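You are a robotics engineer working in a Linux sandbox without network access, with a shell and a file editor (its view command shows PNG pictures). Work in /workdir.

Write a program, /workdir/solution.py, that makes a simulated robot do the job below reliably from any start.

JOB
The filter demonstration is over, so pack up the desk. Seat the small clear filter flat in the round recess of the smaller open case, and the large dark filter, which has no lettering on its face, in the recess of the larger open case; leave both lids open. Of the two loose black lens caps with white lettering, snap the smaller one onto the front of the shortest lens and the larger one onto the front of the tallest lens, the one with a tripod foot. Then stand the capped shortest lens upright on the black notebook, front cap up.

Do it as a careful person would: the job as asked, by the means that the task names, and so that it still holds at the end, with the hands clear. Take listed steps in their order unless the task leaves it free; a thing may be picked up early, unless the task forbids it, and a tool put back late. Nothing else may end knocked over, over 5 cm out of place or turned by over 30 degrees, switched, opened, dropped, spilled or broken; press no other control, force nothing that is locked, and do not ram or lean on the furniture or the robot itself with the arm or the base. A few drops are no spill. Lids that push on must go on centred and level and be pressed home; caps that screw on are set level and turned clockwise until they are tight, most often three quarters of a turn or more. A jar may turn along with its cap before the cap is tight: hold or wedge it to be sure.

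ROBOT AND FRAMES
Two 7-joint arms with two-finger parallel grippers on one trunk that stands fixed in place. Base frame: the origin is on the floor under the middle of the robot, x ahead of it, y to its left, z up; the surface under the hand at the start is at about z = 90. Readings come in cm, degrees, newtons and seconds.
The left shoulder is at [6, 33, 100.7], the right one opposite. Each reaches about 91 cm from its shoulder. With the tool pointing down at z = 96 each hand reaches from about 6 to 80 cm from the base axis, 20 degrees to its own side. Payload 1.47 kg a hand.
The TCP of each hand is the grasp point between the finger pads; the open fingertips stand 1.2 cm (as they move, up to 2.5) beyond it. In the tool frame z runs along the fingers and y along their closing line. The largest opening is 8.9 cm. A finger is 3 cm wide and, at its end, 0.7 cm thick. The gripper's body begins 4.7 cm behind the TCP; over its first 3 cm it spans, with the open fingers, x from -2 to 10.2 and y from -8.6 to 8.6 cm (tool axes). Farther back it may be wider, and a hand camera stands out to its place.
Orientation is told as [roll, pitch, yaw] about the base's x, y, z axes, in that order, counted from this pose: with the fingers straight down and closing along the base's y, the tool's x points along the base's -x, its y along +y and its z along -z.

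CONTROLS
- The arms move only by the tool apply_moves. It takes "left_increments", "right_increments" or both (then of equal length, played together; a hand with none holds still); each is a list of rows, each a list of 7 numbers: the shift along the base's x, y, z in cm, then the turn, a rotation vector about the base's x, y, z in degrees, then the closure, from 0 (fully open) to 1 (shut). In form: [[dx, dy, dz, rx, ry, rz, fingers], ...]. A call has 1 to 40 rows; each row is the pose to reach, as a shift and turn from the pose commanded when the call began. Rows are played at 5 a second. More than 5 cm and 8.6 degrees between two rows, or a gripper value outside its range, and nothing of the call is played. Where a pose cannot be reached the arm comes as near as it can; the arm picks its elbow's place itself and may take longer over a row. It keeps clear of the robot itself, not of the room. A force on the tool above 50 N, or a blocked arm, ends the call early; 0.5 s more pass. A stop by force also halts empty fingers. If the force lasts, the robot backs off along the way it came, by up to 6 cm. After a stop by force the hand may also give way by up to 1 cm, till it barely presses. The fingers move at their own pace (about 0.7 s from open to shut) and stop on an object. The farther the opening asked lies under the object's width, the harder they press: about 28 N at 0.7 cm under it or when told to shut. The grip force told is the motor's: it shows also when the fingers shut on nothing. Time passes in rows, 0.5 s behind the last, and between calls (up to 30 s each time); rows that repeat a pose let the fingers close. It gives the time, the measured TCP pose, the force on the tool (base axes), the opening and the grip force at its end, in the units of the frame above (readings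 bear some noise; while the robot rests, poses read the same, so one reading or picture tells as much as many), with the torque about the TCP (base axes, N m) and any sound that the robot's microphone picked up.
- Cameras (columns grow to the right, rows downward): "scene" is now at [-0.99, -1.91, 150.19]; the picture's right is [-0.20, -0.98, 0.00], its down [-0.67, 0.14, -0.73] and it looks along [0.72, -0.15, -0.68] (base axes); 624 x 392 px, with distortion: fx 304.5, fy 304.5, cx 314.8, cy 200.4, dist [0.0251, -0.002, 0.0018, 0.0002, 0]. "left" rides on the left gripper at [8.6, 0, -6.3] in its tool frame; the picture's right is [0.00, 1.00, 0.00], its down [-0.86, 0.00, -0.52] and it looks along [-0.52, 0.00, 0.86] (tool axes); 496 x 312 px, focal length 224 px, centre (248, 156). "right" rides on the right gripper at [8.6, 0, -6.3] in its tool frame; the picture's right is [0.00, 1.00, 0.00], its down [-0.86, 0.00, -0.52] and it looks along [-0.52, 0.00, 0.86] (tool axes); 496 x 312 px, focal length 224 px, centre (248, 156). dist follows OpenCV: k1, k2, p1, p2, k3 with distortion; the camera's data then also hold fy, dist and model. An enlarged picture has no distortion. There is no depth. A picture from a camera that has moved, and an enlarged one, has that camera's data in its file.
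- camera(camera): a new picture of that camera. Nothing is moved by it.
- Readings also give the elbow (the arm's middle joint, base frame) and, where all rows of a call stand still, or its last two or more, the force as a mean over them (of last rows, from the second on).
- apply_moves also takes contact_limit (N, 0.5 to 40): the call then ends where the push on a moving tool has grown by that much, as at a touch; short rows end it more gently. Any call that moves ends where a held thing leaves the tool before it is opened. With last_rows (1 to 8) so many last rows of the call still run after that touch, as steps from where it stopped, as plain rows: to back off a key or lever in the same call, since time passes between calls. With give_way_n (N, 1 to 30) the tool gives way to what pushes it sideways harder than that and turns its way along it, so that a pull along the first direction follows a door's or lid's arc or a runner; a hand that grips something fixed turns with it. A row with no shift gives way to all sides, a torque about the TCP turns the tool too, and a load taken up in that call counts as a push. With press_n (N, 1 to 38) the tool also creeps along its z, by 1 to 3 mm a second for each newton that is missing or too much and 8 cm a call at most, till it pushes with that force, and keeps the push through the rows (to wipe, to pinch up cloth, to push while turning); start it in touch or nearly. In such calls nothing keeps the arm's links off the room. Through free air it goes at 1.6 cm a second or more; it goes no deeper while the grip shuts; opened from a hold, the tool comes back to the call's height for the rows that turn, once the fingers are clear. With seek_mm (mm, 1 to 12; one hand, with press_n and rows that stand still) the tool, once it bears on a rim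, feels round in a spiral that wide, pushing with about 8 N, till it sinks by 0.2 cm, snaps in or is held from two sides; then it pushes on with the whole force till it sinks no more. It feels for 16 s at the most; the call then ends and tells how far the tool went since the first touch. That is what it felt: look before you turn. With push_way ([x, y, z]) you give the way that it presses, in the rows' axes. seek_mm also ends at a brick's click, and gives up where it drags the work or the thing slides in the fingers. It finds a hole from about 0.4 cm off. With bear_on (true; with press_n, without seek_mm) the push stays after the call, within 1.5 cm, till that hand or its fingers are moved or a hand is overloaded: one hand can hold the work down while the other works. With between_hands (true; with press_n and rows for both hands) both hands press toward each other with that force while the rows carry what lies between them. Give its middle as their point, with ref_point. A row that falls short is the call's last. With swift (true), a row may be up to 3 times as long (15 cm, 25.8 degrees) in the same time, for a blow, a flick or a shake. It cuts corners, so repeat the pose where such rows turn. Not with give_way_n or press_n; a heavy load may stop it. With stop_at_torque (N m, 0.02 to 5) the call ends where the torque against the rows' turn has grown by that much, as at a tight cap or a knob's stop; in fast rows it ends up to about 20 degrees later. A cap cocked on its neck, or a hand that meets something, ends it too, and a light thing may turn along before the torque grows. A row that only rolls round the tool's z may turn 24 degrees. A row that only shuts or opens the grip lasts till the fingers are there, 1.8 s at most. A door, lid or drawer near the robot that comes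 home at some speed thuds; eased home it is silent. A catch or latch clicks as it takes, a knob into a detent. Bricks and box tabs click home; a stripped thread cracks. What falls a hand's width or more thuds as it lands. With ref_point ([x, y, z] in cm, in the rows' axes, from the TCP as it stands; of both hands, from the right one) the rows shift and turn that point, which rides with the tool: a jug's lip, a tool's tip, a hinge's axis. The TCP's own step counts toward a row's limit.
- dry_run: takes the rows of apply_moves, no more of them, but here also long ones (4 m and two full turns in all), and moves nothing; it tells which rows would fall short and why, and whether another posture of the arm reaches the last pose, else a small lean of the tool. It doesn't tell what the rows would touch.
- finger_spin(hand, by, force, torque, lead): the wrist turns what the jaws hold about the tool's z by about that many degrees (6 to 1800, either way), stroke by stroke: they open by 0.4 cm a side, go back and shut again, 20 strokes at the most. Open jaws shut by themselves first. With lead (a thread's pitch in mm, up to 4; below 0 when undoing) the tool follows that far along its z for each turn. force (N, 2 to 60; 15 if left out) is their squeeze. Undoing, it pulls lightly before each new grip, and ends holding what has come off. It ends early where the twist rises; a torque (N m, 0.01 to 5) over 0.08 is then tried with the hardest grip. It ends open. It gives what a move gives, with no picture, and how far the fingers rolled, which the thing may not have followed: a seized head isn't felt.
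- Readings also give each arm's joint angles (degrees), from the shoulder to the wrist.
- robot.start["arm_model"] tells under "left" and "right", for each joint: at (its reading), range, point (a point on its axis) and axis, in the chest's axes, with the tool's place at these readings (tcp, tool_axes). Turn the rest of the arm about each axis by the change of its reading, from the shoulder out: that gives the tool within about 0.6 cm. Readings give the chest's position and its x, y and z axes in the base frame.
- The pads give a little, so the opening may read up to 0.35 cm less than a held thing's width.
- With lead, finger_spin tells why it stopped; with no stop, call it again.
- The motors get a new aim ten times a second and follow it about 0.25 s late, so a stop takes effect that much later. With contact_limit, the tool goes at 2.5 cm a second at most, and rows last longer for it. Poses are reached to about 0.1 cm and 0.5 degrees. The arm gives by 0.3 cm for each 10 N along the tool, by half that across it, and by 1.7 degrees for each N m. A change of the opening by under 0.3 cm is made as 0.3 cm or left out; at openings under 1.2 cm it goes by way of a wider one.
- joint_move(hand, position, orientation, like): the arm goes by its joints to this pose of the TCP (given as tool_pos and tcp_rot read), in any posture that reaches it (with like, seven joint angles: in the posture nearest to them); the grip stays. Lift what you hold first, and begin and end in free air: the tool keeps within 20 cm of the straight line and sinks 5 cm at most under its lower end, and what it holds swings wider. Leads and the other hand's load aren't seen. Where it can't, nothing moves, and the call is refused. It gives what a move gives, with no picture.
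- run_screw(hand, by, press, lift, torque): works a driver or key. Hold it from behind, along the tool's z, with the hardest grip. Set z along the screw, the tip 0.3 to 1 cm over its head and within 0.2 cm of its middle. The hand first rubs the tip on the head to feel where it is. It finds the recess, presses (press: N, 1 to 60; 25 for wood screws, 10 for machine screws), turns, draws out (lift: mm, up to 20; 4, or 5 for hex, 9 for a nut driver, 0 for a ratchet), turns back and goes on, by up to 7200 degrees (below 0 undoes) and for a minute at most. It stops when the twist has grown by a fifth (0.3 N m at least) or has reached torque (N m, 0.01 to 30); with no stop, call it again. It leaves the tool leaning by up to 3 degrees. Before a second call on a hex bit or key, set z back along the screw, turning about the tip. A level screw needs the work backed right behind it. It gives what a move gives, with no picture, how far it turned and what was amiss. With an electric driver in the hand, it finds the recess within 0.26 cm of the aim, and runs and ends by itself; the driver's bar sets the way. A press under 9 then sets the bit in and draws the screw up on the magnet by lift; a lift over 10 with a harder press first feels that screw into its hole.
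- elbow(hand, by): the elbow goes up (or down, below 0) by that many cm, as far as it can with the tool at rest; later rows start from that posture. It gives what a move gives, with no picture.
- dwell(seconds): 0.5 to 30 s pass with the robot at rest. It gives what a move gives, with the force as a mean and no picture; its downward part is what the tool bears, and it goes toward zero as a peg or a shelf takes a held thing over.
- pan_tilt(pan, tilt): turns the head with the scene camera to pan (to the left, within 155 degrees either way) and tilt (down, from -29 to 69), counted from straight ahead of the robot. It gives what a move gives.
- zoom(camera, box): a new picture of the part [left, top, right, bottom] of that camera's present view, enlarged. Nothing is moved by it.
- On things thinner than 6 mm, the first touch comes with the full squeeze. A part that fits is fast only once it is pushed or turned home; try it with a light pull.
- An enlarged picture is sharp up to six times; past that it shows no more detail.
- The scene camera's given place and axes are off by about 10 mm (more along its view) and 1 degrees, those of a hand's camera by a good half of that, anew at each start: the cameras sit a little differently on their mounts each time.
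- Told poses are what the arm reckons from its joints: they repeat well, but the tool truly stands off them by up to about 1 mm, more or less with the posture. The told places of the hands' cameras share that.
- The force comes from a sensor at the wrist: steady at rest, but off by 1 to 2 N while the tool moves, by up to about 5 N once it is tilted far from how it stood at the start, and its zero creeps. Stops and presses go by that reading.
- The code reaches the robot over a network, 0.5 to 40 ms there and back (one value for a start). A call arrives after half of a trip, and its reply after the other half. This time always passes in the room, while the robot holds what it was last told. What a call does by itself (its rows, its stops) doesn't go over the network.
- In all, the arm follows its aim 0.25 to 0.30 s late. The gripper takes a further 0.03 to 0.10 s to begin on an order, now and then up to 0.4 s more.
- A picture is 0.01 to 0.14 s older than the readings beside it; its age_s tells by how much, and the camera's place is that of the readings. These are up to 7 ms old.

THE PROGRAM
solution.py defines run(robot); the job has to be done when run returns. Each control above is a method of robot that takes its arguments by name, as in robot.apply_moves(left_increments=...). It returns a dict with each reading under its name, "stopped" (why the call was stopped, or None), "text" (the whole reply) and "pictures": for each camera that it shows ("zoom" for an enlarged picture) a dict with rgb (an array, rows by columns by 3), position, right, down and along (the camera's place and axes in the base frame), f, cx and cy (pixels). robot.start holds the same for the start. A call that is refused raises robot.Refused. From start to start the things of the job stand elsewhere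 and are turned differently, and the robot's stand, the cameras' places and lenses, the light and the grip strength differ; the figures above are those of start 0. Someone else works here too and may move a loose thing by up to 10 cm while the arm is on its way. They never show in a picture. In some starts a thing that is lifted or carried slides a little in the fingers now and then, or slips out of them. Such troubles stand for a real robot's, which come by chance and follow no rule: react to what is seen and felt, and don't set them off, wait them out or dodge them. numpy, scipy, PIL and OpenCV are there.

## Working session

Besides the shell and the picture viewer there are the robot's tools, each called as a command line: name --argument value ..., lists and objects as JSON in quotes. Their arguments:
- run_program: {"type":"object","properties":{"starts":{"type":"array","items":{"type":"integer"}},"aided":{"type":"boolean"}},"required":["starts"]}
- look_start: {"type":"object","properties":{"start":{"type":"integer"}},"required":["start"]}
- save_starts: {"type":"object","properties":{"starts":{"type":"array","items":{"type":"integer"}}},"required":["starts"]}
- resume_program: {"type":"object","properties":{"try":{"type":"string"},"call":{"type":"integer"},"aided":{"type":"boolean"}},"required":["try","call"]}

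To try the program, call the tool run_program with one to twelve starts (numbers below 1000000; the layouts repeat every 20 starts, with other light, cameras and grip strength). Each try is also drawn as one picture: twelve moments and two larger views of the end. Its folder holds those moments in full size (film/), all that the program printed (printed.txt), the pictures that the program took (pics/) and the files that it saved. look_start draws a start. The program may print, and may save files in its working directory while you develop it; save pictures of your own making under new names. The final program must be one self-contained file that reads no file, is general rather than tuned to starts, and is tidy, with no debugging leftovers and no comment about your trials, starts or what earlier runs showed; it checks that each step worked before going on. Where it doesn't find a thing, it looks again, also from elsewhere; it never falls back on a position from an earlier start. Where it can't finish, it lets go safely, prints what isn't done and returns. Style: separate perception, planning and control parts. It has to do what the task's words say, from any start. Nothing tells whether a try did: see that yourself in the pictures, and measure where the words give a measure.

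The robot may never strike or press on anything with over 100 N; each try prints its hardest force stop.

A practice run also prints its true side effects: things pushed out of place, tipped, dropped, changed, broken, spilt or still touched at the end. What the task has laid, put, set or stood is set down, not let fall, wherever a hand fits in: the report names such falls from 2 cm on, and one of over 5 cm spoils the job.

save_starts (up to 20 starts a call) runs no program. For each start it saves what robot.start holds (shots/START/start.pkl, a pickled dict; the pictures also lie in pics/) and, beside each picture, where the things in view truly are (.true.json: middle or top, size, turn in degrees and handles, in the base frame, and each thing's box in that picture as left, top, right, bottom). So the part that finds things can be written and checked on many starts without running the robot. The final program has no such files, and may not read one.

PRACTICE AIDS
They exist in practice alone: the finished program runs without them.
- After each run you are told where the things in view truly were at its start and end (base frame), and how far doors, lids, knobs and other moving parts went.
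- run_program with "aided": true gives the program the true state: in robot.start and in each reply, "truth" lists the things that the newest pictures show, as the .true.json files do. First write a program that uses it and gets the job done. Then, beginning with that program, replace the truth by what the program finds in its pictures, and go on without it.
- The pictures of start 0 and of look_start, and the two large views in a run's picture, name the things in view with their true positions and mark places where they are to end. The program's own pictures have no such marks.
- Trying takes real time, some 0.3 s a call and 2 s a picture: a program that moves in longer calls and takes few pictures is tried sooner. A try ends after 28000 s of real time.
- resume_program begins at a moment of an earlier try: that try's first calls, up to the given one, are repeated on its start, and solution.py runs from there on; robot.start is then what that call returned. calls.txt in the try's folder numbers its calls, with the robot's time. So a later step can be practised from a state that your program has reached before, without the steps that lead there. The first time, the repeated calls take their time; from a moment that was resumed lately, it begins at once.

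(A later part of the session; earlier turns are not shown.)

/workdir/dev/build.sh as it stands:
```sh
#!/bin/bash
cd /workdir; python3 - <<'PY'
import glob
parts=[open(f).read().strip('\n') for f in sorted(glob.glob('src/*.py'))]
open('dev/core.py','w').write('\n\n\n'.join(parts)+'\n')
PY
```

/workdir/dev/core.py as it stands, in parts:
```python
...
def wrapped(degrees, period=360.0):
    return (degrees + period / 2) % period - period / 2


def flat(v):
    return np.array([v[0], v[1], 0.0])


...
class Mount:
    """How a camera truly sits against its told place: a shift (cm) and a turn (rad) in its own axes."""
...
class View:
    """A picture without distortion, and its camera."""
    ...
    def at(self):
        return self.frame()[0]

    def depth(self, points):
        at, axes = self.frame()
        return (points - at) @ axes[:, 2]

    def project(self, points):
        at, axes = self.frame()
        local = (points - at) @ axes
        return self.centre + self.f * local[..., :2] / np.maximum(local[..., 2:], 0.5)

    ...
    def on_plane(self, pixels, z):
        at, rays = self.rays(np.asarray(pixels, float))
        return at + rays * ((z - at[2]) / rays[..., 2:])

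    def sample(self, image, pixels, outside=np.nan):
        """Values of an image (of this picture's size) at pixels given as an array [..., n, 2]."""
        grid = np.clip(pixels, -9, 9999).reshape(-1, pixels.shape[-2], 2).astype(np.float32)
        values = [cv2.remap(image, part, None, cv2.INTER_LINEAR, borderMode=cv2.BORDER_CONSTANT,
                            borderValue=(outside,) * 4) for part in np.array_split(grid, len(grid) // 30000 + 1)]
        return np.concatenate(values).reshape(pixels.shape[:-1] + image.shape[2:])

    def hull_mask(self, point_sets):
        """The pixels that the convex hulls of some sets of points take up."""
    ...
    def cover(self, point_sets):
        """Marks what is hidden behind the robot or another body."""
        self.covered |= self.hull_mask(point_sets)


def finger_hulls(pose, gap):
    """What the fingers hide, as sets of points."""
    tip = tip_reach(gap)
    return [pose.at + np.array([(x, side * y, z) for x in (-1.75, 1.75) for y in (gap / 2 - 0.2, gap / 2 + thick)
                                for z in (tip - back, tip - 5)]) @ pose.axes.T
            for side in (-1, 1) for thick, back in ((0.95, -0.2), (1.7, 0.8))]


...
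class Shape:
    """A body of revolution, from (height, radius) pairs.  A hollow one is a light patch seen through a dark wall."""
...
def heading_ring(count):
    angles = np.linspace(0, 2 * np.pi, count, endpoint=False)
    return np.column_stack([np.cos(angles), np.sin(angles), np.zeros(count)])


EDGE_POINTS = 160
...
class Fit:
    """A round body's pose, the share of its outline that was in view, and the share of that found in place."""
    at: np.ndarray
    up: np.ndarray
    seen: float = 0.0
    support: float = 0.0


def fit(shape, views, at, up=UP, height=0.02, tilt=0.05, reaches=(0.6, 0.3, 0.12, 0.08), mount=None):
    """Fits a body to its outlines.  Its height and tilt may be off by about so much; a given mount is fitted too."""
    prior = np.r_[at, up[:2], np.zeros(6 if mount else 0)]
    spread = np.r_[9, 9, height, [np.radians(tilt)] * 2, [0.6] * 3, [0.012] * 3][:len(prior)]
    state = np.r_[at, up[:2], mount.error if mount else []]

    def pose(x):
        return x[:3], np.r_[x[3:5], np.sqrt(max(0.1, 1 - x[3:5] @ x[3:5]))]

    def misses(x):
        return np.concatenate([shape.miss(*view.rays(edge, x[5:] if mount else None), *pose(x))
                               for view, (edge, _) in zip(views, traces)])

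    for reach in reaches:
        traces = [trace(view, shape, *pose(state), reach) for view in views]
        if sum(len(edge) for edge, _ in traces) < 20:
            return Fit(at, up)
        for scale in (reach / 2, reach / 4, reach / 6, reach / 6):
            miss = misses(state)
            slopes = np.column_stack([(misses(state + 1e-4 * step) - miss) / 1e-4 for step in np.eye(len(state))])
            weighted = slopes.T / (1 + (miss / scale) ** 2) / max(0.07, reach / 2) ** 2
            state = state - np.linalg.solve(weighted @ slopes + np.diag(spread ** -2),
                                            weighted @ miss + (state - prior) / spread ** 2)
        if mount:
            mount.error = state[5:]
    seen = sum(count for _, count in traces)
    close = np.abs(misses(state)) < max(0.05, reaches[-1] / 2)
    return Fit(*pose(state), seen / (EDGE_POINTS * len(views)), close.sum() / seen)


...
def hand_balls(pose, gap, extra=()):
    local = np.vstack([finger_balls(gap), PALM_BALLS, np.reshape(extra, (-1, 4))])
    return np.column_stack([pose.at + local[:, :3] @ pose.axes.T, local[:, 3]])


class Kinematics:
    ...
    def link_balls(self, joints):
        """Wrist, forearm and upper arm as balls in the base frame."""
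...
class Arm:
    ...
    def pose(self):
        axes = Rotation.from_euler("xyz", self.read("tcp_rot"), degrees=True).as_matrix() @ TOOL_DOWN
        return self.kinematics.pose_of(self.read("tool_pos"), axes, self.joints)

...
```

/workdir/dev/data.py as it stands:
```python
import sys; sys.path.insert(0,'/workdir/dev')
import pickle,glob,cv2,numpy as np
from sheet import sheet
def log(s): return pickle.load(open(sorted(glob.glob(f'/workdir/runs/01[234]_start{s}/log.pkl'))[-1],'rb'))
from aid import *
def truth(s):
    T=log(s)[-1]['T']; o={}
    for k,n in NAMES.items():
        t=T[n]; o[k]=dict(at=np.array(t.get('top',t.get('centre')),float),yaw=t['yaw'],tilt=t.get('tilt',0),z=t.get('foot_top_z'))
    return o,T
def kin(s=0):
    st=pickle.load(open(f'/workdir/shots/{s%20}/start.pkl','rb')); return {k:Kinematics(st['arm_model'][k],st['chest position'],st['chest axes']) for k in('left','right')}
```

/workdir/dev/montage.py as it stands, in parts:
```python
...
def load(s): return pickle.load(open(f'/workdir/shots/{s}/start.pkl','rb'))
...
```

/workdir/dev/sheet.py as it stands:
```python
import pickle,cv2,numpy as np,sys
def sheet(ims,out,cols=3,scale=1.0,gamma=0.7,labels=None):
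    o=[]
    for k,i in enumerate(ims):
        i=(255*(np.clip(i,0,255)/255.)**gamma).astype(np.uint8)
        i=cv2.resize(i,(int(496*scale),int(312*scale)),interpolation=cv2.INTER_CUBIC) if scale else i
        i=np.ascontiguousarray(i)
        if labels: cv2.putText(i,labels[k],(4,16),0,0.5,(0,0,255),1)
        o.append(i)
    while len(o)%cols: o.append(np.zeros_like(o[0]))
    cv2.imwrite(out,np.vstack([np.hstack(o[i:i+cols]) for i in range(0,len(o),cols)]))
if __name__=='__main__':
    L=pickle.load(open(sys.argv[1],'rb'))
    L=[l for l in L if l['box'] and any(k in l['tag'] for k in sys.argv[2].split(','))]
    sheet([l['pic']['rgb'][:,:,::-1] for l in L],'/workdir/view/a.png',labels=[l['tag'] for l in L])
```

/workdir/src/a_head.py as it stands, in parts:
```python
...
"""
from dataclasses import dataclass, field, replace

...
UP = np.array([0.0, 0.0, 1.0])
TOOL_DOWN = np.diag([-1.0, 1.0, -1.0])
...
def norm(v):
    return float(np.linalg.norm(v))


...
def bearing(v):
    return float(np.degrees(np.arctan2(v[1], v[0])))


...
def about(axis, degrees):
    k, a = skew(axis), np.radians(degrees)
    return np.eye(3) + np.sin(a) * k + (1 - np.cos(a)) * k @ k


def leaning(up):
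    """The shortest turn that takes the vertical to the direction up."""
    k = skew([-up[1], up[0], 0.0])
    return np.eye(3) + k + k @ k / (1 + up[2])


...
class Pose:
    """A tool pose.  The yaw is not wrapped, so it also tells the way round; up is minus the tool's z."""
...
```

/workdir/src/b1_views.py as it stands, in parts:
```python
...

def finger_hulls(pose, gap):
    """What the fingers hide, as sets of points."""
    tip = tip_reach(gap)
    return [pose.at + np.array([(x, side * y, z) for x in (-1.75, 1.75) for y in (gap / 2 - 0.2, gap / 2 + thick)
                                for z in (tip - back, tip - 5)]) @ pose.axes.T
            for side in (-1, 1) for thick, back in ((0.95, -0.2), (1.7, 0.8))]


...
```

View /workdir/view/a.png

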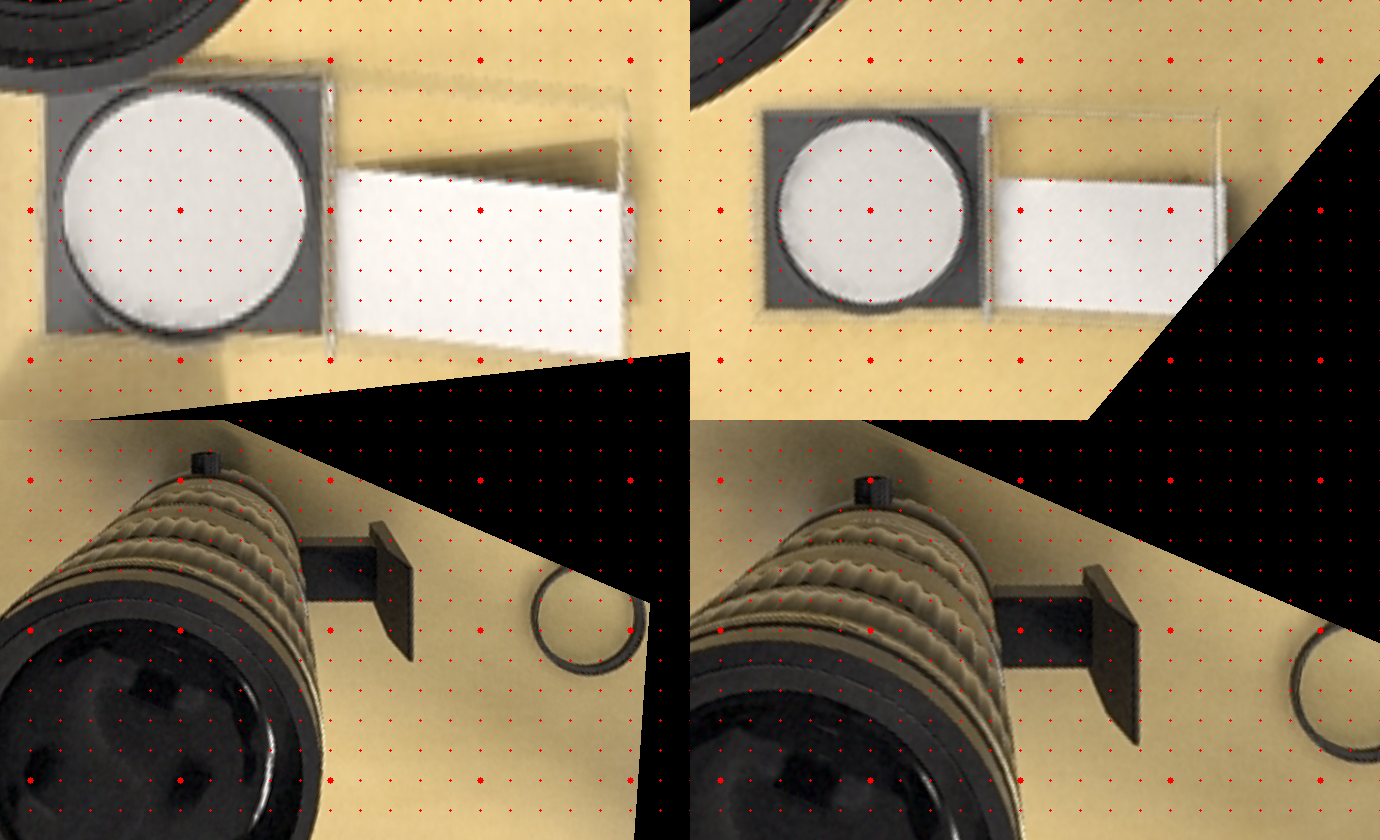

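```bash
cd /workdir; cat > src/b2_things.py <<'E'
# ======================================================================================
# Perception: the things of the job, and finding them in a picture
# ======================================================================================

@dataclass(eq=False)
class Thing:
    """A thing and its place: the middle of its underside (of a case: of the recess's floor).

    The yaw points to a case's lid, to a lens's tripod foot or along the notebook.
    """
    name: str
    kind: str
    shape: Shape
    half: tuple = (0.0, 0.0)
    at: np.ndarray = None
    up: np.ndarray = field(default_factory=UP.copy)
    yaw: float = 0.0
    doubt: float = 0.0
    host: "Thing" = None

    @property
    def rest_height(self):
        return RECESS_FLOOR if self.kind == "case" else 0.0

    def offset(self, x, y, z=0.0):
        return self.at + about(UP, self.yaw) @ [x, y, z]

    def box(self, x, y, z):
        return np.array([self.offset(*corner) for corner in product(x, y, z)])

    def hulls(self, grown=0.0):
        """What it hides in a picture, as sets of points."""
        a, b = np.add(self.half, grown)
        if self.kind == "case":
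            return [self.box((-a, 3 * a), (-b, b), (-0.3, 0.5))]
        if self.kind == "book":
            return [self.box((-a, a), (-b, b), (0, self.shape.height))]
        hulls = self.shape.hulls(self.at, self.up, grown)
        if self.shape is TALL_LENS:
            hulls += [self.box((0, 7.8), (-1.1, 1.1), (6.2, 7.9)), self.box((7.1, 7.9), (-1.7, 1.7), (6.2, 14.1))]
        return hulls


RECESS_FLOOR = 0.32
CAP_SKIRT = 0.28
SHORT_LENS = Shape([(0, 3.17), (1.4, 3.2), (2.7, 3.5), (4.3, 3.62), (4.3, 3.68), (5.5, 3.67), (5.5, 3.48), (6.0, 3.48),
                    (6.0, 3.2), (6.3, 3.2)])
MIDDLE_LENS = Shape([(0, 3.2), (1.4, 3.3), (4, 4.1), (12.5, 4.2)])
TALL_LENS = Shape([(0, 3.12), (1.4, 3.3), (3.5, 3.5), (4, 3.78), (6, 3.8), (6.5, 4.16), (15, 4.22), (18, 4.3),
                   (21, 4.33), (21, 4.21), (22.2, 4.21)])


def filter_shape(radius, height):
    return Shape([(0, radius - 0.09), (0.2, radius - 0.09), (0.2, radius), (height, radius)])


def cap_shape(radius):
    return Shape([(0, radius - 0.21), (CAP_SKIRT, radius - 0.21), (CAP_SKIRT, radius), (0.63, radius),
                  (0.73, radius - 0.08)])


def recess_shape(radius):
    return Shape([(0, radius), (0.25, radius)], hollow=True)


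def desk_things():
    """The things, in the order in which they are best told from one another."""
    return [Thing("notebook", "book", Shape([(0, 13), (1.3, 13)]), half=(10.5, 7.75)),
            Thing("tall lens", "lens", TALL_LENS),
            Thing("spare lens", "lens", MIDDLE_LENS),
            Thing("large case", "case", recess_shape(4.04), half=(4.85, 4.5)),
            Thing("small case", "case", recess_shape(3.09), half=(3.9, 3.55)),
            Thing("short lens", "lens", SHORT_LENS),
            Thing("large cap", "cap", cap_shape(3.96)),
            Thing("dark filter", "dark filter", filter_shape(3.935, 0.72)),
            Thing("small cap", "cap", cap_shape(3.01)),
            Thing("clear filter", "clear filter", filter_shape(2.99, 0.67))]


def ramp(values, zero, one):
    return np.clip((values - zero) / (one - zero), 0, 1)


def mean_seen(values, least=0.5):
    """The mean over the last axis of what is not NaN; NaN where too little is left."""
    seen = np.isfinite(values).sum(-1)
    return np.where(seen >= max(1, least * values.shape[-1]), np.nansum(values, -1) / np.maximum(seen, 1), np.nan)


class Search:
    """Scores places on the desk for each kind of thing, by how dark, white or wooden a picture is around them."""

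    def __init__(self, view, desk_height):
        self.view, self.desk_height = view, desk_height
        red, green, blue = np.moveaxis(cv2.GaussianBlur(view.rgb, (0, 0), 0.6), -1, 0)
        wood = (red - blue > 0.17 * (red + blue)) & (green > 0.7 * red) & (red > 50) & (view.covered == 0)
        self.desk = np.zeros(red.shape, np.uint8)
        self.maps = {name: np.full(red.shape, np.nan, np.float32) for name in ("light", "dark", "white", "wood")}
        if wood.mean() < 0.03:
            return
        wood &= red > 0.5 * np.median(red[wood])
        _, patches, sizes, _ = cv2.connectedComponentsWithStats(cv2.erode(np.uint8(wood), np.ones((3, 3))))
        large = np.flatnonzero(sizes[1:, -1] > 0.1 * sizes[1:, -1].max(initial=0)) + 1
        if len(large):
            cv2.fillConvexPoly(self.desk, cv2.convexHull(cv2.findNonZero(np.uint8(np.isin(patches, large)))), 1)
        nearby = [cv2.resize(cv2.GaussianBlur(cv2.resize(np.float32(part), (62, 39), interpolation=cv2.INTER_AREA),
                                              (0, 0), 3), view.size) for part in (red * wood, wood)]
        level = red * (nearby[1] + 0.01) / (nearby[0] + 0.01 * np.median(red[wood]))
        bluish = (blue + 4) / (red + 8) / np.median(blue[wood] / red[wood])
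        grey = ramp(bluish, 1.3, 1.65)
        dark = np.maximum(ramp(level, 0.45, 0.3), grey * ramp(level, 0.65, 0.5))
        white = grey * ramp(level, 0.5, 0.65)
        wall = ramp(bluish, 2.8, 3.4) * (self.desk == 0)
        hidden = np.where(view.covered > 0, np.nan, 0)
        maps = dict(light=np.log(red + green + 20), dark=dark * (1 - wall), white=white, wood=1 - dark - white)
        self.maps = {name: np.float32(values + hidden) for name, values in maps.items()}
        self.maps["light"][self.desk == 0] = self.maps["wood"][self.desk == 0] = np.nan

    def leave_out(self, thing, grown=0.2):
        """What a known thing takes up in the picture no longer counts for or against any other."""
        taken = self.view.hull_mask(thing.hulls(grown)) > 0
        for values in self.maps.values():
            values[taken] = np.nan

    def read(self, name, points):
        if not len(points):
            return np.zeros(points.shape[:-1])
        return self.view.sample(self.maps[name], self.view.project(points))

    def places(self, step, near=None, within=None):
        """A grid of the places on the desk that are in the picture."""
        middle, within = (np.array([45.0, 0.0]), 90.0) if near is None else (near, within)
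        ticks = np.arange(-within, within + step / 2, step)
        x, y = np.meshgrid(middle[0] + ticks, middle[1] + ticks)
        grid = np.stack([x, y, np.full_like(x, self.desk_height)], -1)
        inside = (self.view.sample(self.desk, self.view.project(grid), 0) > 0) & (self.view.depth(grid) > 3)
        return grid[inside & (np.hypot(x - middle[0], y - middle[1]) <= within)]

    def ring(self, name, places, radius, z, count=24):
        return self.read(name, places[:, None] + radius * heading_ring(count) + z * UP)

    def step_across(self, lighter, darker):
        return mean_seen(np.clip((np.minimum.reduce(lighter) - np.minimum.reduce(darker)) / 0.6, -0.5, 1), 0.45)

    def score_disc(self, thing, places):
        r = thing.shape.radius
        outside = np.maximum(*(self.ring("light", places, r + 0.55, z) for z in (0.0, 0.8)))
        edge = self.step_across([outside], [self.ring("light", places, r - 0.45, 0.4)])
        face = np.hstack([self.ring("wood", places, share * r, 0.4, 12) for share in (0.45, 0.75)])
        return edge * (1 - mean_seen(face))

    def score_hoop(self, thing, places):
        r = thing.shape.radius
        edge = self.step_across([self.ring("light", places, r + gap, 0.35) for gap in (-1.2, 0.8)],
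                                [self.ring("light", places, r + gap, 0.35) for gap in (-0.35, -0.1, 0.1)])
        return edge * np.sqrt(mean_seen(self.ring("wood", places, r + 1.0, 0.2), 0.3))

    def score_case(self, thing, places):
        r = thing.shape.radius
        edge = self.step_across([self.ring("light", places, r - 0.55, 0.4)],
                                [self.ring("light", places, r + gap, 0.5) for gap in (0.05, 0.3)])
        corners = np.sort(np.nan_to_num(self.ring("dark", places, 1.25 * r, 0.4), nan=0.5))[:, -6:].mean(1)
        return edge * (1 - mean_seen(self.ring("wood", places, 0.6 * r, 0.4))) * corners

    def score_lens(self, thing, places):
        """The inside of the expected silhouette should be dark, and wood should lie all round it."""
        view, shape = self.view, thing.shape
        away = places - view.at
        away[:, 2] = 0
        away /= np.linalg.norm(away, axis=1, keepdims=True) + 1e-9
        sideways = np.cross(UP, away)

        def read(name, grown):
            heights = np.linspace(0.12, 0.88, 6) * shape.height
            spots = [(side, z) for z in heights for side in (-90, 90)]
            spots += [(a, shape.height - 0.5) for a in range(-75, 76, 25)] + [(a, 0.5) for a in range(120, 241, 30)]
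            angle, z = np.radians([a for a, _ in spots])[:, None], np.array([z for _, z in spots])
            points = places[:, None] + z[:, None] * UP + (np.interp(z, *shape.corners.T)[:, None] + grown) * (
                np.cos(angle) * away[:, None] + np.sin(angle) * sideways[:, None])
            values = self.read(name, points)
            if grown > 0:
                for height, radius in shape.corners[[len(shape.corners) // 2, -1]]:
                    level = view.at + (points - view.at) * ((self.desk_height + height - view.at[2])
                                                            / (points[..., 2:] - view.at[2]))
                    values[np.linalg.norm((level - places[:, None])[..., :2], axis=-1) < radius + 0.3] = np.nan
            return values

        inside = mean_seen(np.hstack([read("dark", -0.8), read("dark", -2.2)]), 0.7)
        return ramp(inside, 0.4, 1) * ramp(mean_seen(read("wood", 0.9), 0.3), 0.3, 1)

    def score_book(self, thing, places, yaw):
        def read(name, grown, z):
            (a, b), ticks = np.add(thing.half, grown), np.linspace(-0.85, 0.85, 6)
            spots = [spot for t in ticks for side in (-1, 1) for spot in ((a * t, b * side, z), (a * side, b * t, z))]
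            return mean_seen(self.read(name, places[:, None] + np.array(spots) @ about(UP, yaw).T), 0.6)

        return (1 - read("wood", -0.7, 0.7)) * (1 - read("wood", -4.0, 1.3)) * read("wood", 1.2, 0.7)

    def candidates(self, thing, near=None, within=None):
        """The best few places for a thing, as (score, place, yaw), best first."""
        places = self.places(dict(book=1.5, lens=0.8).get(thing.kind, 0.4), near, within)
        if thing.kind == "clear filter":
            places = places[mean_seen(self.ring("dark", places, 2.85, 0.35, 12), 0.3) > 0.05]
        else:
            places = places[mean_seen(self.ring("wood", places, 1.8, 0.4, 6), 0.3) < 0.45]
        yaws = np.arange(0, 180, 7.5) if thing.kind == "book" else [0.0]
        scores = np.array([self.score(thing, places, yaw) for yaw in yaws]).reshape(len(yaws), -1)
        found = []
        while len(found) < 4 and scores.max(initial=0) > 0.2:
            turn, place = np.unravel_index(scores.argmax(), scores.shape)
            found.append(self.sharpen(thing, places[place], yaws[turn]))
            scores[:, np.linalg.norm(places - places[place], axis=1) < thing.shape.radius] = 0
        return sorted(found, key=lambda candidate: -candidate[0])

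    def score(self, thing, places, yaw):
        if thing.kind == "book":
            return np.nan_to_num(self.score_book(thing, places, yaw))
        method = {"lens": self.score_lens, "case": self.score_case, "clear filter": self.score_hoop}
        return np.nan_to_num(method.get(thing.kind, self.score_disc)(thing, places))

    def sharpen(self, thing, place, yaw):
        """The middle of the plateau of scores around a candidate."""
        ticks = np.linspace(-1, 1, 9) * dict(book=1.6, lens=1.0).get(thing.kind, 0.5)
        places = place + np.array([(x, y, 0) for x in ticks for y in ticks])
        yaws = yaw + (np.linspace(-6, 6, 7) if thing.kind == "book" else np.zeros(1))
        scores = np.array([self.score(thing, places, turn) for turn in yaws])
        weights = np.maximum(scores - 0.95 * scores.max(), 0) + 1e-12
        weights /= weights.sum()
        return float(scores.max()), weights.sum(0) @ places + thing.rest_height * UP, float(weights.sum(1) @ yaws)

    def lid_direction(self, case):
        """The dark tray has four corners, and the lid beside it bears a white label."""
        (a, b), yaws = case.half, np.arange(0, 360, 2.0)
        turns = np.array([about(UP, yaw) for yaw in yaws])

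        def read(name, spots):
            points = case.at + np.einsum("tij,pj->tpi", turns, spots)
            return np.nan_to_num(self.read(name, points), nan=0.4).mean(1)

        corners = [(x * (a - back), y * (b - side), 0.1) for x in (-1, 1) for y in (-1, 1)
                   for back, side in ((0.7, 0.7), (0.7, 1.3), (1.3, 0.7))]
        label = [(x * a, y * b, 0.3) for x in (1.3, 1.8, 2.3, 2.8) for y in (-0.7, -0.3, 0.1)]
        clear = [(x * a, y * b, 0.3) for x in (1.3, 2.0, 2.8) for y in (-1.15, 0.55)]
        scores = read("dark", corners) + read("white", label) - 0.5 * read("white", clear)
        return float(yaws[gaussian_filter1d(scores, 1.5, mode="wrap").argmax()])

    def foot_direction(self, lens):
        """The direction of a lens's tripod foot and how well it shows (0 to 1)."""
        yaws = np.arange(0, 360, 3.0)
        barrel = self.view.hull_mask(lens.shape.hulls(lens.at, UP, 0.4)) > 0
        dark = np.where(barrel, np.nan, self.maps["dark"]).astype(np.float32)
        foot = [(7.5, y, z) for y in (-1.1, 0, 1.1) for z in (7, 9, 11, 13)]
        foot += [(x, y, 7.1) for x in (5, 5.8, 6.6) for y in (-0.5, 0.5)]
        points = lens.at + np.einsum("tij,pj->tpi", np.array([about(UP, yaw) for yaw in yaws]), foot)
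        values = self.view.sample(dark, self.view.project(points))
        scores = gaussian_filter1d(np.nan_to_num(2 * values - 1).mean(1), 1.0, mode="wrap")
        return float(yaws[scores.argmax()]), float(scores.max())


def lettering(view, disc):
    """How much a light line of text stands out across the middle of a dark disc."""
    ticks = np.arange(-1, 1.001, 0.025)
    x, y = np.meshgrid(ticks, ticks)
    face = 0.75 * disc.shape.radius * np.stack([x, y, 0 * x], -1) @ leaning(disc.up).T
    light = view.sample(np.log(view.rgb.sum(-1) + 30), view.project(disc.at + disc.shape.height * disc.up + face))
    light = cv2.GaussianBlur(np.nan_to_num(light, nan=9.0), (0, 0), 1.0)
    stands_out = cv2.morphologyEx(light, cv2.MORPH_TOPHAT, cv2.getStructuringElement(cv2.MORPH_ELLIPSE, (17, 17)))
    best = 0.0
    for angle in np.radians(np.arange(0, 180, 10)):
        along, across = x * np.cos(angle) + y * np.sin(angle), y * np.cos(angle) - x * np.sin(angle)
        band = [stands_out[(abs(across) < 0.2) & (abs(along - part) < 0.12)].mean() for part in (-0.4, -0.2, 0.2, 0.4)]
        beside = stands_out[(abs(abs(across) - 0.6) < 0.1) & (abs(along) < 0.6)].mean()
        best = max(best, float(min(band) - beside))
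    return best
E
sed -i 's/^from dataclasses import dataclass, field, replace/from dataclasses import dataclass, field, replace\nfrom itertools import product/' src/a_head.py; dev/build.sh
cat > dev/det.py <<'E'
from data import *
import time
TT=pickle.load(open('/workdir/dev/truth.pkl','rb'))
KEY={'notebook':'book','tall lens':'tele','large case':'c77','small case':'c58','short lens':'prime','large cap':'cap77','dark filter':'pol','small cap':'cap58','clear filter':'uv'}
def tool(l):
    h=l['cam']; ax=Rotation.from_euler('xyz',l['read'][h+'_tcp_rot'],degrees=True).as_matrix()@TOOL_DOWN
    up=-ax[:,2]; return Pose(np.array(l['read'][h+'_tool_pos']),bearing(leaning(up).T@-ax[:,0]),up),l['read'][h+'_finger_gap']
def mkview(l):
    v=View(l['pic'],Mount())
    if l['cam']!='scene': v.cover(finger_hulls(*tool(l)))
    return v
if __name__=='__main__':
    ims=[]
    for s,i in((20,0),(29,0),(35,0),(23,4),(35,5),(31,8)):
        l=log(s)[i]; v=mkview(l); S=Search(v,90.); m=S.maps
        ims+=[v.rgb[:,:,::-1],255*np.nan_to_num(np.dstack([m['dark'],m['white'],m['wood']]))]
    sheet(ims,'/workdir/view/a.png',cols=4,gamma=1)
E
python3 dev/det.py
```

```text
(no output)
```

View /workdir/view/a.png

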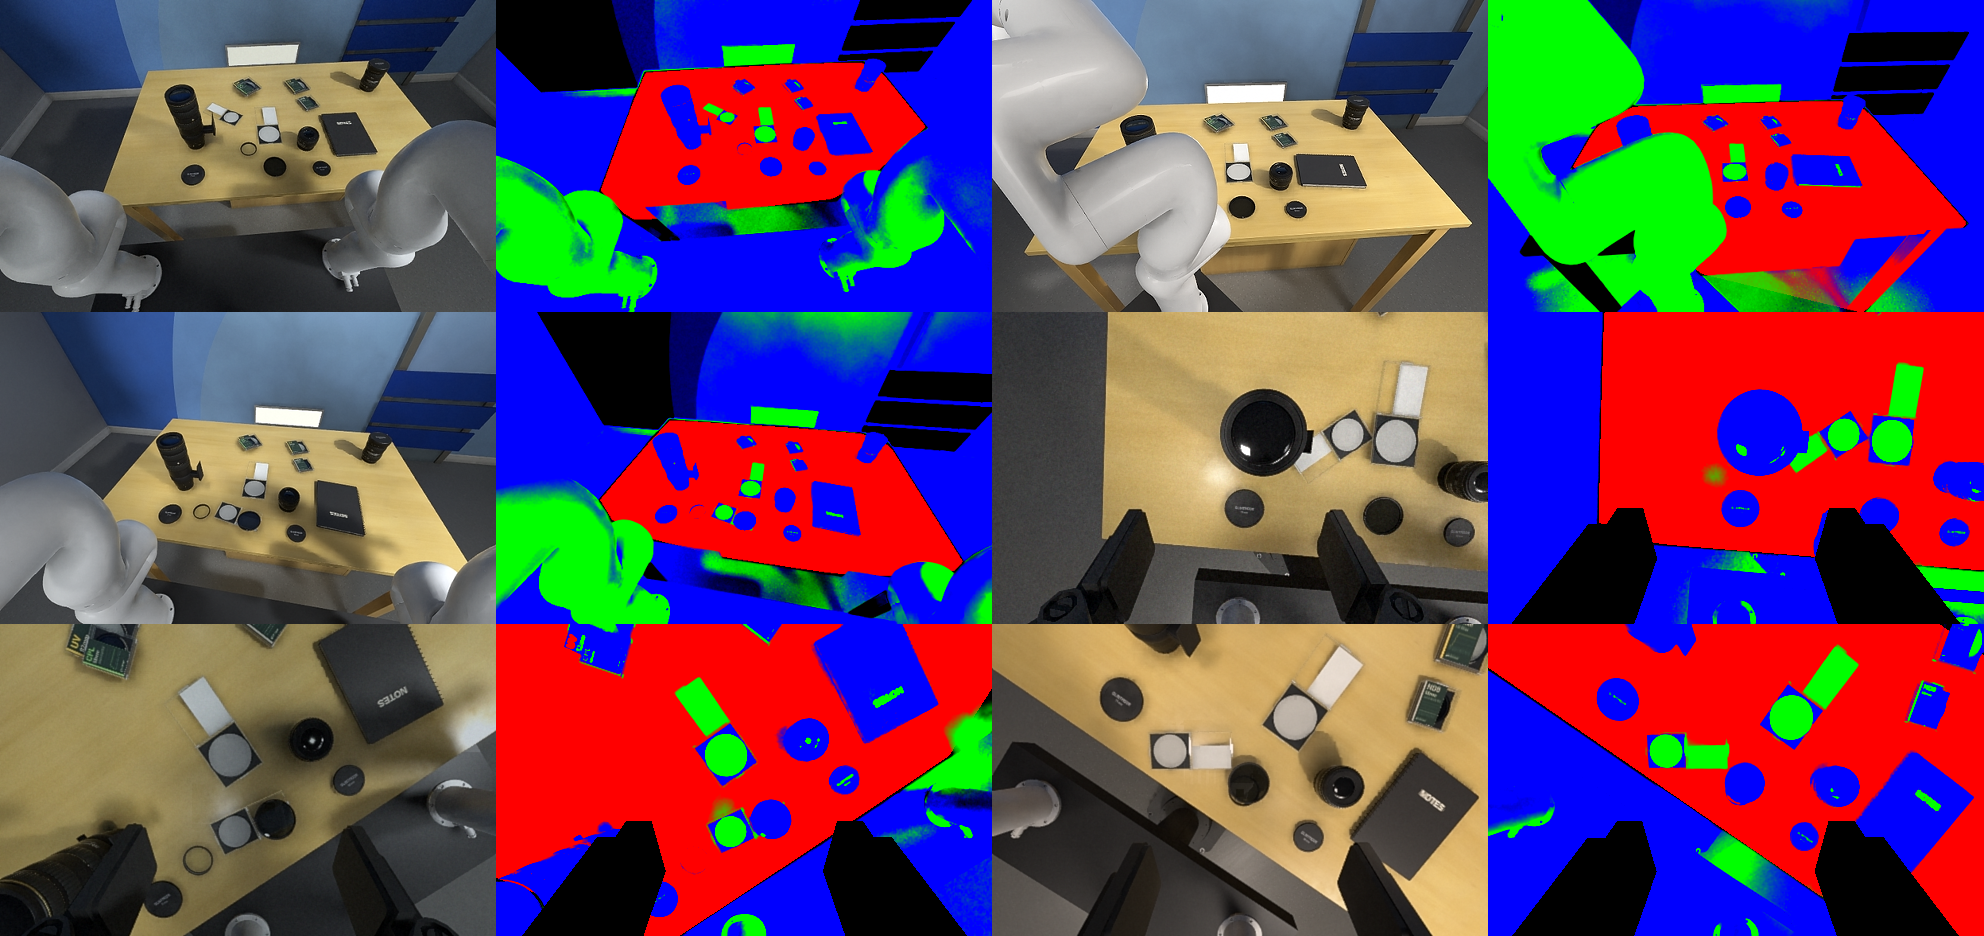

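```bash
cd /workdir; python3 - <<'E'
s=open('src/b2_things.py').read()
s=s.replace('''            places = places[mean_seen(self.ring("dark", places, 2.85, 0.35, 12), 0.3) > 0.05]
''','''            rings = [self.ring("light", places, radius, 0.35, 12) for radius in (1.7, 2.85, 4.0)]
            places = places[self.step_across(rings[::2], rings[1:2]) > 0.1]
''')
open('src/b2_things.py','w').write(s)
s=open('src/b1_views.py').read()
s=s.replace('''def finger_hulls(''','''def ball_hulls(balls):
    ring = heading_ring(8)
    sphere = np.vstack([ring, ring[:, ::-1], ring[:, [0, 2, 1]]])
    return [ball[:3] + 1.1 * ball[3] * sphere for ball in balls]


def finger_hulls(''')
open('src/b1_views.py','w').write(s)
E
dev/build.sh
cat > dev/det2.py <<'E'
from det import *
from multiprocessing import Pool
def armcover(v,l,K):
    for side,k in K.items():
        q=np.array(l['read'][side+'_joint angles']); p,g=tool({**l,'cam':side})
        v.cover(ball_hulls(np.vstack([k.link_balls(q),hand_balls(p,g)[::3],[[*(k.shoulder-UP*d),8.5] for d in(0,8,16,24)]])))
def one(s):
    L=log(s); o,T=TT[s]; K=kin(s); out=[]
    for i,l in enumerate(L[:9]):
        v=mkview(l)
        if l['cam']=='scene': armcover(v,l,K)
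        t0=time.process_time(); S=Search(v,90.)
        for t in desk_things():
            C=S.candidates(t)
            names=[KEY.get(t.name)] if t.name not in('large cap','dark filter') else ['cap77','pol']
            tr=[o[n]['at'] if n else np.array(T.get('wide zoom lens',T.get('wide lens focus ring',{'centre':[0,0,0]}))['centre'],float) for n in names]
            good=[c for c in C if min(norm(flat(c[1]-a)) for a in tr)<3.2]; bad=[c for c in C if min(norm(flat(c[1]-a)) for a in tr)>=3.2]
            mine=[c for c in good if norm(flat(c[1]-tr[0 if t.name!='dark filter' else 1]))<3.2]
            if t.name=='large cap': bad=[c for c in bad]
            extra=None
            if mine:
                t.at,t.yaw=mine[0][1:]
                if t.kind=='case': t.yaw=S.lid_direction(t); extra=wrapped(t.yaw-(o[names[0]]['yaw']-90))
                if t.kind=='book': extra=wrapped(t.yaw-o['book']['yaw']-90,180)
                if t.shape is TALL_LENS: t.yaw,sc=S.foot_direction(t); extra=(wrapped(t.yaw-o['tele']['yaw']),sc)
                if t.kind in('cap','dark filter'): extra=lettering(v,t)
                if mine[0][0]>.5: S.leave_out(t)
            out.append((s,i,t.name,mine[0][0] if mine else 0,norm(flat(mine[0][1]-tr[0 if t.name!='dark filter' else 1])) if mine else 0,bad[0][0] if bad else 0,bad[0][1] if bad else None,extra))
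        out.append((s,i,'time',time.process_time()-t0,0,0,None,None))
    return out
if __name__=='__main__':
    R=sum(Pool(2).map(one,range(20,40)),[]); pickle.dump(R,open('/workdir/dev/det.pkl','wb'))
    for n in [t.name for t in desk_things()]+['time']:
        r=[x for x in R if x[2]==n]
        print(n); print('  scene0',' '.join(f'{x[3]:.2f}' for x in r if x[1]==0))
        print('  best  ',' '.join(f'{max(x[3] for x in r if x[0]==s and x[1]>2):.2f}' for s in range(20,40)))
        print('  false',[(x[0],x[1],round(x[5],2),x[6][:2].round().tolist()) for x in sorted(r,key=lambda x:-x[5])[:3] if x[5]],' err',np.percentile([x[4] for x in r if x[3]>.5],[50,100]).round(1))
        e=[x for x in r if x[7] is not None and x[3]>.5]
        if n=='tall lens': print('  foot',sorted([(round(x[7][1],2),round(x[7][0])) for x in e if abs(x[7][0])>12])[::-1][:8],len(e),np.percentile([x[7][1] for x in e if x[1]==0],[0,25,50]))
        elif e: print('  extra scene',np.percentile([x[7] for x in e if x[1]<3],[0,5,50,95,100]).round(2),'hand',np.percentile([x[7] for x in e if x[1]>2],[0,5,50,95,100]).round(2))
E
OMP_NUM_THREADS=1 python3 dev/det2.py
```

```text
notebook
  scene0 1.00 1.00 1.00 1.00 1.00 0.99 1.00 0.00 0.99 0.99 0.98 1.00 0.99 1.00 1.00 1.00 1.00 0.99 1.00 0.91
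  best   1.00 1.00 1.00 1.00 1.00 0.99 1.00 1.00 0.99 0.92 0.83 1.00 1.00 1.00 1.00 1.00 1.00 1.00 1.00 0.99
  false [(26, 2, 1.0, [55.0, -38.0]), (27, 0, 0.91, [54.0, -32.0]), (27, 1, 0.87, [55.0, -31.0])]  err [0.9 3. ]
  extra scene [-12.21  -0.88   0.31   1.58   3.89] hand [-23.72  -6.06  -0.06   3.86  10.36]
tall lens
  scene0 0.93 0.93 0.92 0.93 0.93 0.93 0.87 0.93 0.93 0.00 0.93 0.93 0.93 0.93 0.93 0.93 0.93 0.93 0.93 0.92
  best   0.83 0.80 0.84 0.79 0.83 0.85 0.85 0.89 0.54 0.57 0.77 0.85 0.95 0.68 0.79 0.48 0.83 0.83 0.89 0.80
  false [(39, 8, 0.76, [48.0, 17.0]), (22, 5, 0.67, [47.0, -12.0]), (24, 0, 0.64, [75.0, -57.0])]  err [1.  3.1]
  foot [(0.11, -96), (0.08, -72), (0.0, 141), (0.0, 141), (0.0, 138), (0.0, 132), (0.0, -30), (0.0, -33)] 86 [0.31995165 0.43567571 0.49426073]
spare lens
  scene0 0.95 0.87 0.97 0.98 0.97 0.97 0.00 0.00 0.94 0.00 0.00 0.00 0.00 0.98 0.97 0.96 0.00 0.91 0.00 0.00
  best   0.00 0.00 0.00 0.00 0.73 0.00 0.00 0.00 0.66 0.00 0.90 0.00 0.00 0.00 0.00 0.00 0.00 0.00 0.00 0.87
  false [(26, 0, 0.99, [83.0, -59.0]), (31, 0, 0.99, [85.0, -58.0]), (31, 1, 0.98, [85.0, -58.0])]  err [1.3 3.1]
large case
  scene0 0.98 0.87 0.86 0.88 1.00 0.96 1.00 0.81 0.98 1.00 0.98 1.00 0.93 0.92 0.98 0.87 1.00 0.90 0.95 0.94
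  best   1.00 1.00 1.00 1.00 1.00 1.00 1.00 1.00 1.00 0.83 0.98 1.00 1.00 0.98 1.00 1.00 0.99 1.00 1.00 1.00
  false [(22, 6, 0.65, [53.0, -26.0]), (23, 3, 0.61, [60.0, 18.0]), (26, 8, 0.57, [85.0, -25.0])]  err [0.8 2.9]
  extra scene [-2. -2.  0.  0.  1.] hand [-8. -2.  0.  0.  2.]
small case
  scene0 0.92 0.91 0.72 0.89 1.00 0.97 0.94 0.00 0.89 0.00 0.98 1.00 0.96 0.88 0.80 0.98 0.97 0.89 0.78 0.90
  best   1.00 1.00 1.00 1.00 1.00 0.99 1.00 1.00 0.98 0.79 0.97 0.99 1.00 0.98 0.99 0.98 0.99 1.00 1.00 1.00
  false [(27, 0, 0.74, [69.0, 12.0]), (39, 6, 0.72, [50.0, -39.0]), (24, 7, 0.71, [72.0, 5.0])]  err [0.7 3.2]
  extra scene [-4. -4. -1.  2.  3.] hand [-180.     -3.05    0.      2.      5.  ]
short lens
  scene0 1.00 1.00 1.00 1.00 0.99 1.00 0.99 1.00 1.00 1.00 0.98 0.99 1.00 1.00 1.00 1.00 0.99 0.99 0.99 1.00
  best   0.95 0.99 1.00 1.00 0.98 1.00 1.00 1.00 1.00 0.98 1.00 1.00 1.00 1.00 0.94 1.00 1.00 1.00 0.99 1.00
  false [(21, 5, 1.0, [44.0, 3.0]), (22, 5, 1.0, [39.0, 2.0]), (24, 8, 1.0, [35.0, -7.0])]  err [0.8 3.2]
large cap
  scene0 1.00 1.00 1.00 1.00 1.00 1.00 1.00 1.00 1.00 0.00 1.00 1.00 1.00 1.00 1.00 1.00 1.00 1.00 1.00 1.00
  best   1.00 1.00 1.00 1.00 1.00 1.00 1.00 1.00 1.00 0.00 1.00 1.00 1.00 1.00 1.00 1.00 1.00 1.00 1.00 1.00
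  false [(24, 6, 1.0, [67.0, -26.0]), (34, 7, 0.99, [80.0, -9.0]), (27, 6, 0.98, [85.0, -53.0])]  err [0.8 2.9]
  extra scene [0.   0.23 0.36 0.41 0.44] hand [0.   0.11 0.25 0.36 0.39]
dark filter
  scene0 1.00 1.00 1.00 1.00 1.00 1.00 1.00 1.00 1.00 1.00 1.00 1.00 1.00 1.00 1.00 0.00 1.00 1.00 1.00 1.00
  best   1.00 1.00 1.00 1.00 1.00 1.00 1.00 1.00 1.00 1.00 1.00 1.00 1.00 1.00 1.00 1.00 1.00 1.00 1.00 1.00
  false [(24, 6, 1.0, [67.0, -26.0]), (27, 6, 0.99, [85.0, -53.0]), (34, 7, 0.98, [80.0, -9.0])]  err [0.8 2.6]
  extra scene [0.   0.   0.   0.01 0.01] hand [0.   0.   0.   0.01 0.02]
small cap
  scene0 1.00 1.00 1.00 1.00 1.00 1.00 1.00 1.00 1.00 1.00 1.00 1.00 1.00 1.00 1.00 1.00 1.00 1.00 1.00 1.00
  best   1.00 1.00 1.00 1.00 1.00 1.00 1.00 1.00 1.00 1.00 1.00 1.00 1.00 1.00 1.00 1.00 1.00 1.00 1.00 1.00
  false [(21, 4, 1.0, [52.0, -10.0]), (21, 6, 1.0, [84.0, -48.0]), (22, 4, 1.0, [48.0, -12.0])]  err [0.8 2.8]
  extra scene [0.22 0.25 0.4  0.57 0.65] hand [0.   0.1  0.2  0.39 0.53]
clear filter
  scene0 0.93 0.91 0.83 0.98 1.00 1.00 1.00 0.84 1.00 0.00 0.99 0.00 0.88 0.00 1.00 0.93 0.00 0.98 0.97 1.00
  best   1.00 0.99 0.99 0.69 0.98 0.93 1.00 0.96 0.74 0.84 0.86 0.00 0.99 0.00 0.92 1.00 0.00 0.98 1.00 0.96
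  false [(26, 8, 0.93, [62.0, 15.0]), (34, 7, 0.83, [67.0, 8.0]), (31, 4, 0.81, [42.0, 7.0])]  err [0.8 2.6]
time
  scene0 0.45 0.49 0.39 0.52 0.44 0.41 0.43 0.49 0.40 0.35 0.48 0.50 0.48 0.40 0.38 0.38 0.45 0.40 0.41 0.39
  best   0.30 0.23 0.23 0.26 0.30 0.26 0.25 0.22 0.27 0.29 0.28 0.24 0.20 0.24 0.27 0.27 0.28 0.26 0.27 0.30
  false []  err [0. 0.]
```

```bash
cd /workdir; python3 - <<'E'
s=open('src/b2_things.py').read()
s=s.replace('''        if self.kind == "case":
            return [self.box((-a, 3 * a), (-b, b), (-0.3, 0.5))]
        if self.kind == "book":
            return [self.box((-a, a), (-b, b), (0, self.shape.height))]
''','''        if self.kind in ("case", "book"):
            return [self.box((-a, a), (-b, b), (0, self.shape.height))]
''')
s=s.replace('''    yaw: float = 0.0
    doubt: float = 0.0
    host: "Thing" = None
''','''    yaw: float = 0.0
    doubt: float = np.inf
    foot_score: float = 0.0
    slid: np.ndarray = field(default_factory=lambda: np.zeros(3))
    held: bool = False
    host: "Thing" = None
''')
s=s.replace('''    The yaw points to a case's lid, to a lens's tripod foot or along the notebook.
''','''    The yaw points to a case's lid, to a lens's tripod foot or along the notebook.  The doubt is how far the
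    place may be off, slid how far the robot has pushed the thing, and the host what it has been put on.
''')
s=s.replace('''    def offset(self, x, y, z=0.0):''','''    @property
    def top(self):
        return self.at + self.shape.height * self.up

    def offset(self, x, y, z=0.0):''')
s=s.replace("disc.at + disc.shape.height * disc.up + face","disc.top + face")
s+='''

class Desk:
    """What is known of the things on the desk."""
    FARTHEST_MOVE = 15.0
    LETTERING = 0.06

    def __init__(self):
        self.height, self.things, self.search = 90.0, desk_things(), None

    def __getitem__(self, name):
        return next(thing for thing in self.things if thing.name == name)

    def standing(self, *without):
        return [t for t in self.things if t.at is not None and not t.held and not t.host and t not in without]

    def filled(self, thing):
        return any(other.host is thing for other in self.things)

    def take_in(self, view, doubt):
        """Confirms known things in a wide picture, then looks in what is left for the unknown and the moved."""
        search, open_questions = Search(view, self.height), []
        for thing in self.things:
            if thing.held or (thing.host and thing.kind != "lens"):
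                continue
            if thing.host or (thing.kind == "case" and self.filled(thing)):
                search.leave_out(thing)
            elif thing.at is not None:
                if not self.seek(search, thing, doubt, min(thing.doubt + doubt + 0.8, 5.0), 0.45):
                    open_questions.append(thing)
            elif thing.kind == "book" or thing.shape.height > 10:
                self.seek(search, thing, doubt, None, 0.6)
            else:
                open_questions.append(thing)
        for thing in open_questions:
            known = thing.at is not None
            if not self.seek(search, thing, doubt, self.FARTHEST_MOVE if known else None, 0.7) and known:
                search.leave_out(thing, min(thing.doubt + doubt, 1.0))
        self.search = search

    def seek(self, search, thing, doubt, within, least):
        """Looks for a thing near its place, or anywhere; tells whether it is there."""
        view = search.view
        for score, at, yaw in search.candidates(thing, thing.at, within):
            guess = replace(thing, at=at, up=UP, yaw=yaw if thing.kind == "book" else thing.yaw)
            if score < least or not self.looks_right(view, guess, least):
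                continue
            moved = thing.at is None or norm(flat(guess.at - thing.at)) > thing.doubt + doubt + 0.8
            if moved or doubt <= thing.doubt:
                thing.at, thing.up, thing.yaw, thing.doubt = guess.at, UP, guess.yaw, doubt
                if thing.kind == "case":
                    thing.yaw = search.lid_direction(thing)
            if thing.shape is TALL_LENS:
                yaw, shown = search.foot_direction(guess)
                if shown > 0.25:
                    thing.yaw = guess.yaw = yaw
                    thing.foot_score = shown
            search.leave_out(replace(guess, yaw=thing.yaw))
            note("seen", thing.name, round(score, 2), guess.at.round(2), round(thing.yaw), "MOVED" * moved, level=1 - moved)
            return True
        return False

    def looks_right(self, view, guess, least):
        """Checks a round thing's outline and lettering, and moves the guess onto the outline."""
        if guess.kind == "book":
            return True
        found = fit(guess.shape, [view], guess.at, height=0.5, reaches=(0.9, 0.5, 0.3))
        if found.seen < 0.45 or found.support < least - (0.25 if guess.kind == "lens" else 0.1):
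            return False
        if guess.kind in ("cap", "dark filter"):
            if (lettering(view, replace(guess, at=found.at)) > self.LETTERING) != (guess.kind == "cap"):
                return False
        lift = guess.shape.height * UP
        guess.at = view.on_plane(view.project(found.at + lift), guess.top[2]) - lift
        return True

    def cluttered(self, points):
        """For each point, how far the last wide picture shows something unknown there, or no desk (0 to 1)."""
        pixels = self.search.view.project(points[None])
        dark = np.nan_to_num(self.search.view.sample(self.search.maps["dark"], pixels))
        return np.maximum(dark, self.search.view.sample(self.search.desk, pixels, 1) == 0)[0]
'''
open('src/b2_things.py','w').write(s)
s=open('src/b1_views.py').read()
s=s.replace('''    seen = sum(count for _, count in traces)
    close = np.abs(misses(state)) < max(0.05, reaches[-1] / 2)
    return Fit(*pose(state), seen / (EDGE_POINTS * len(views)), close.sum() / seen)''','''    seen = np.array([count for _, count in traces])
    close = np.split(np.abs(misses(state)) < max(0.06, reaches[-1] / 2), np.cumsum([len(e) for e, _ in traces])[:-1])
    support = min((part.sum() / count for part, count in zip(close, seen) if count > 20), default=0.0)
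    return Fit(*pose(state), seen.mean() / EDGE_POINTS, support)''')
s=s.replace("the share of its outline that was in view, and the share of that found in place.","the share of its outline in view, and the least share of that in any view that fits.")
open('src/b1_views.py','w').write(s)
E
cat > dev/build.sh <<'E'
#!/bin/bash
# dev/core.py keeps the trace lines; dev/final.py is the file without them
cd /workdir; python3 - <<'PY'
import glob,re
parts=[open(f).read().strip('\n') for f in sorted(glob.glob('src/*.py'))]
text='\n\n\n'.join(parts)+'\n'
open('dev/core.py','w').write(text+'\n\ndef note(*a, level=0):\n    NOTE[0](*a, level=level)\nNOTE=[lambda *a,level=0: None]\n')
open('dev/final.py','w').write(''.join(l for l in text.splitlines(True) if not re.match(r'\s*note\(',l)))
PY
E
dev/build.sh
cat > dev/det3.py <<'E'
from det2 import *
import core
def one(s):
    L=log(s); o,T=TT[s]; K=kin(s); D=Desk(); out=f'{s}:'
    def state():
        r=''
        for t in D.things:
            if t.name not in KEY: continue
            e=None if t.at is None else norm(flat(t.at-o[KEY[t.name]]['at']))
            if e is None: r+=f' -{t.name}'
            elif e>t.doubt+.5: r+=f' !{t.name}({e:.1f})'
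            elif t.kind=='case' and abs(wrapped(t.yaw-o[KEY[t.name]]['yaw']+90))>6 or t.shape is TALL_LENS and abs(wrapped(t.yaw-o['tele']['yaw']))>7: r+=f' yaw {t.name} {t.yaw}'
        return r
    last=None
    for i,l in enumerate(L[:9]):
        if i in(1,2): continue
        v=mkview(l)
        if l['cam']=='scene': armcover(v,l,K)
        D.take_in(v,3.5 if l['cam']=='scene' else 1.5); r=state()
        if r!=last: out+=f' [{i}]{r}'
        last=r
    return out+('' if D['spare lens'].at is not None else ' (no spare)')
if __name__=='__main__': print('\n'.join(Pool(2).map(one,range(20,40))))
E
OMP_NUM_THREADS=1 python3 dev/det3.py
```

```text
20: [0]
21: [0]
22: [0] [5] !notebook(2.8) !tall lens(2.8) [7] !tall lens(2.8)
23: [0] yaw tall lens 279.0 -large case [4] yaw tall lens 279.0
24: [0] [6] !notebook(3.8) [7] [8] !tall lens(2.0)
25: [0]
26: [0]
27: [0]
28: [0]
29: [0] -tall lens -small case -large cap -clear filter [3] -tall lens -large cap
30: [0] yaw tall lens 258.0 [5]
31: [0] -clear filter
32: [0] (no spare)
33: [0] -clear filter [7] !dark filter(2.0) -clear filter [8] -clear filter
34: [0]
35: [0] -dark filter [5] yaw small case 80.0 [8]
36: [0] -clear filter
37: [0] (no spare)
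38: [0]
39: [0] [8] !tall lens(2.5)
```

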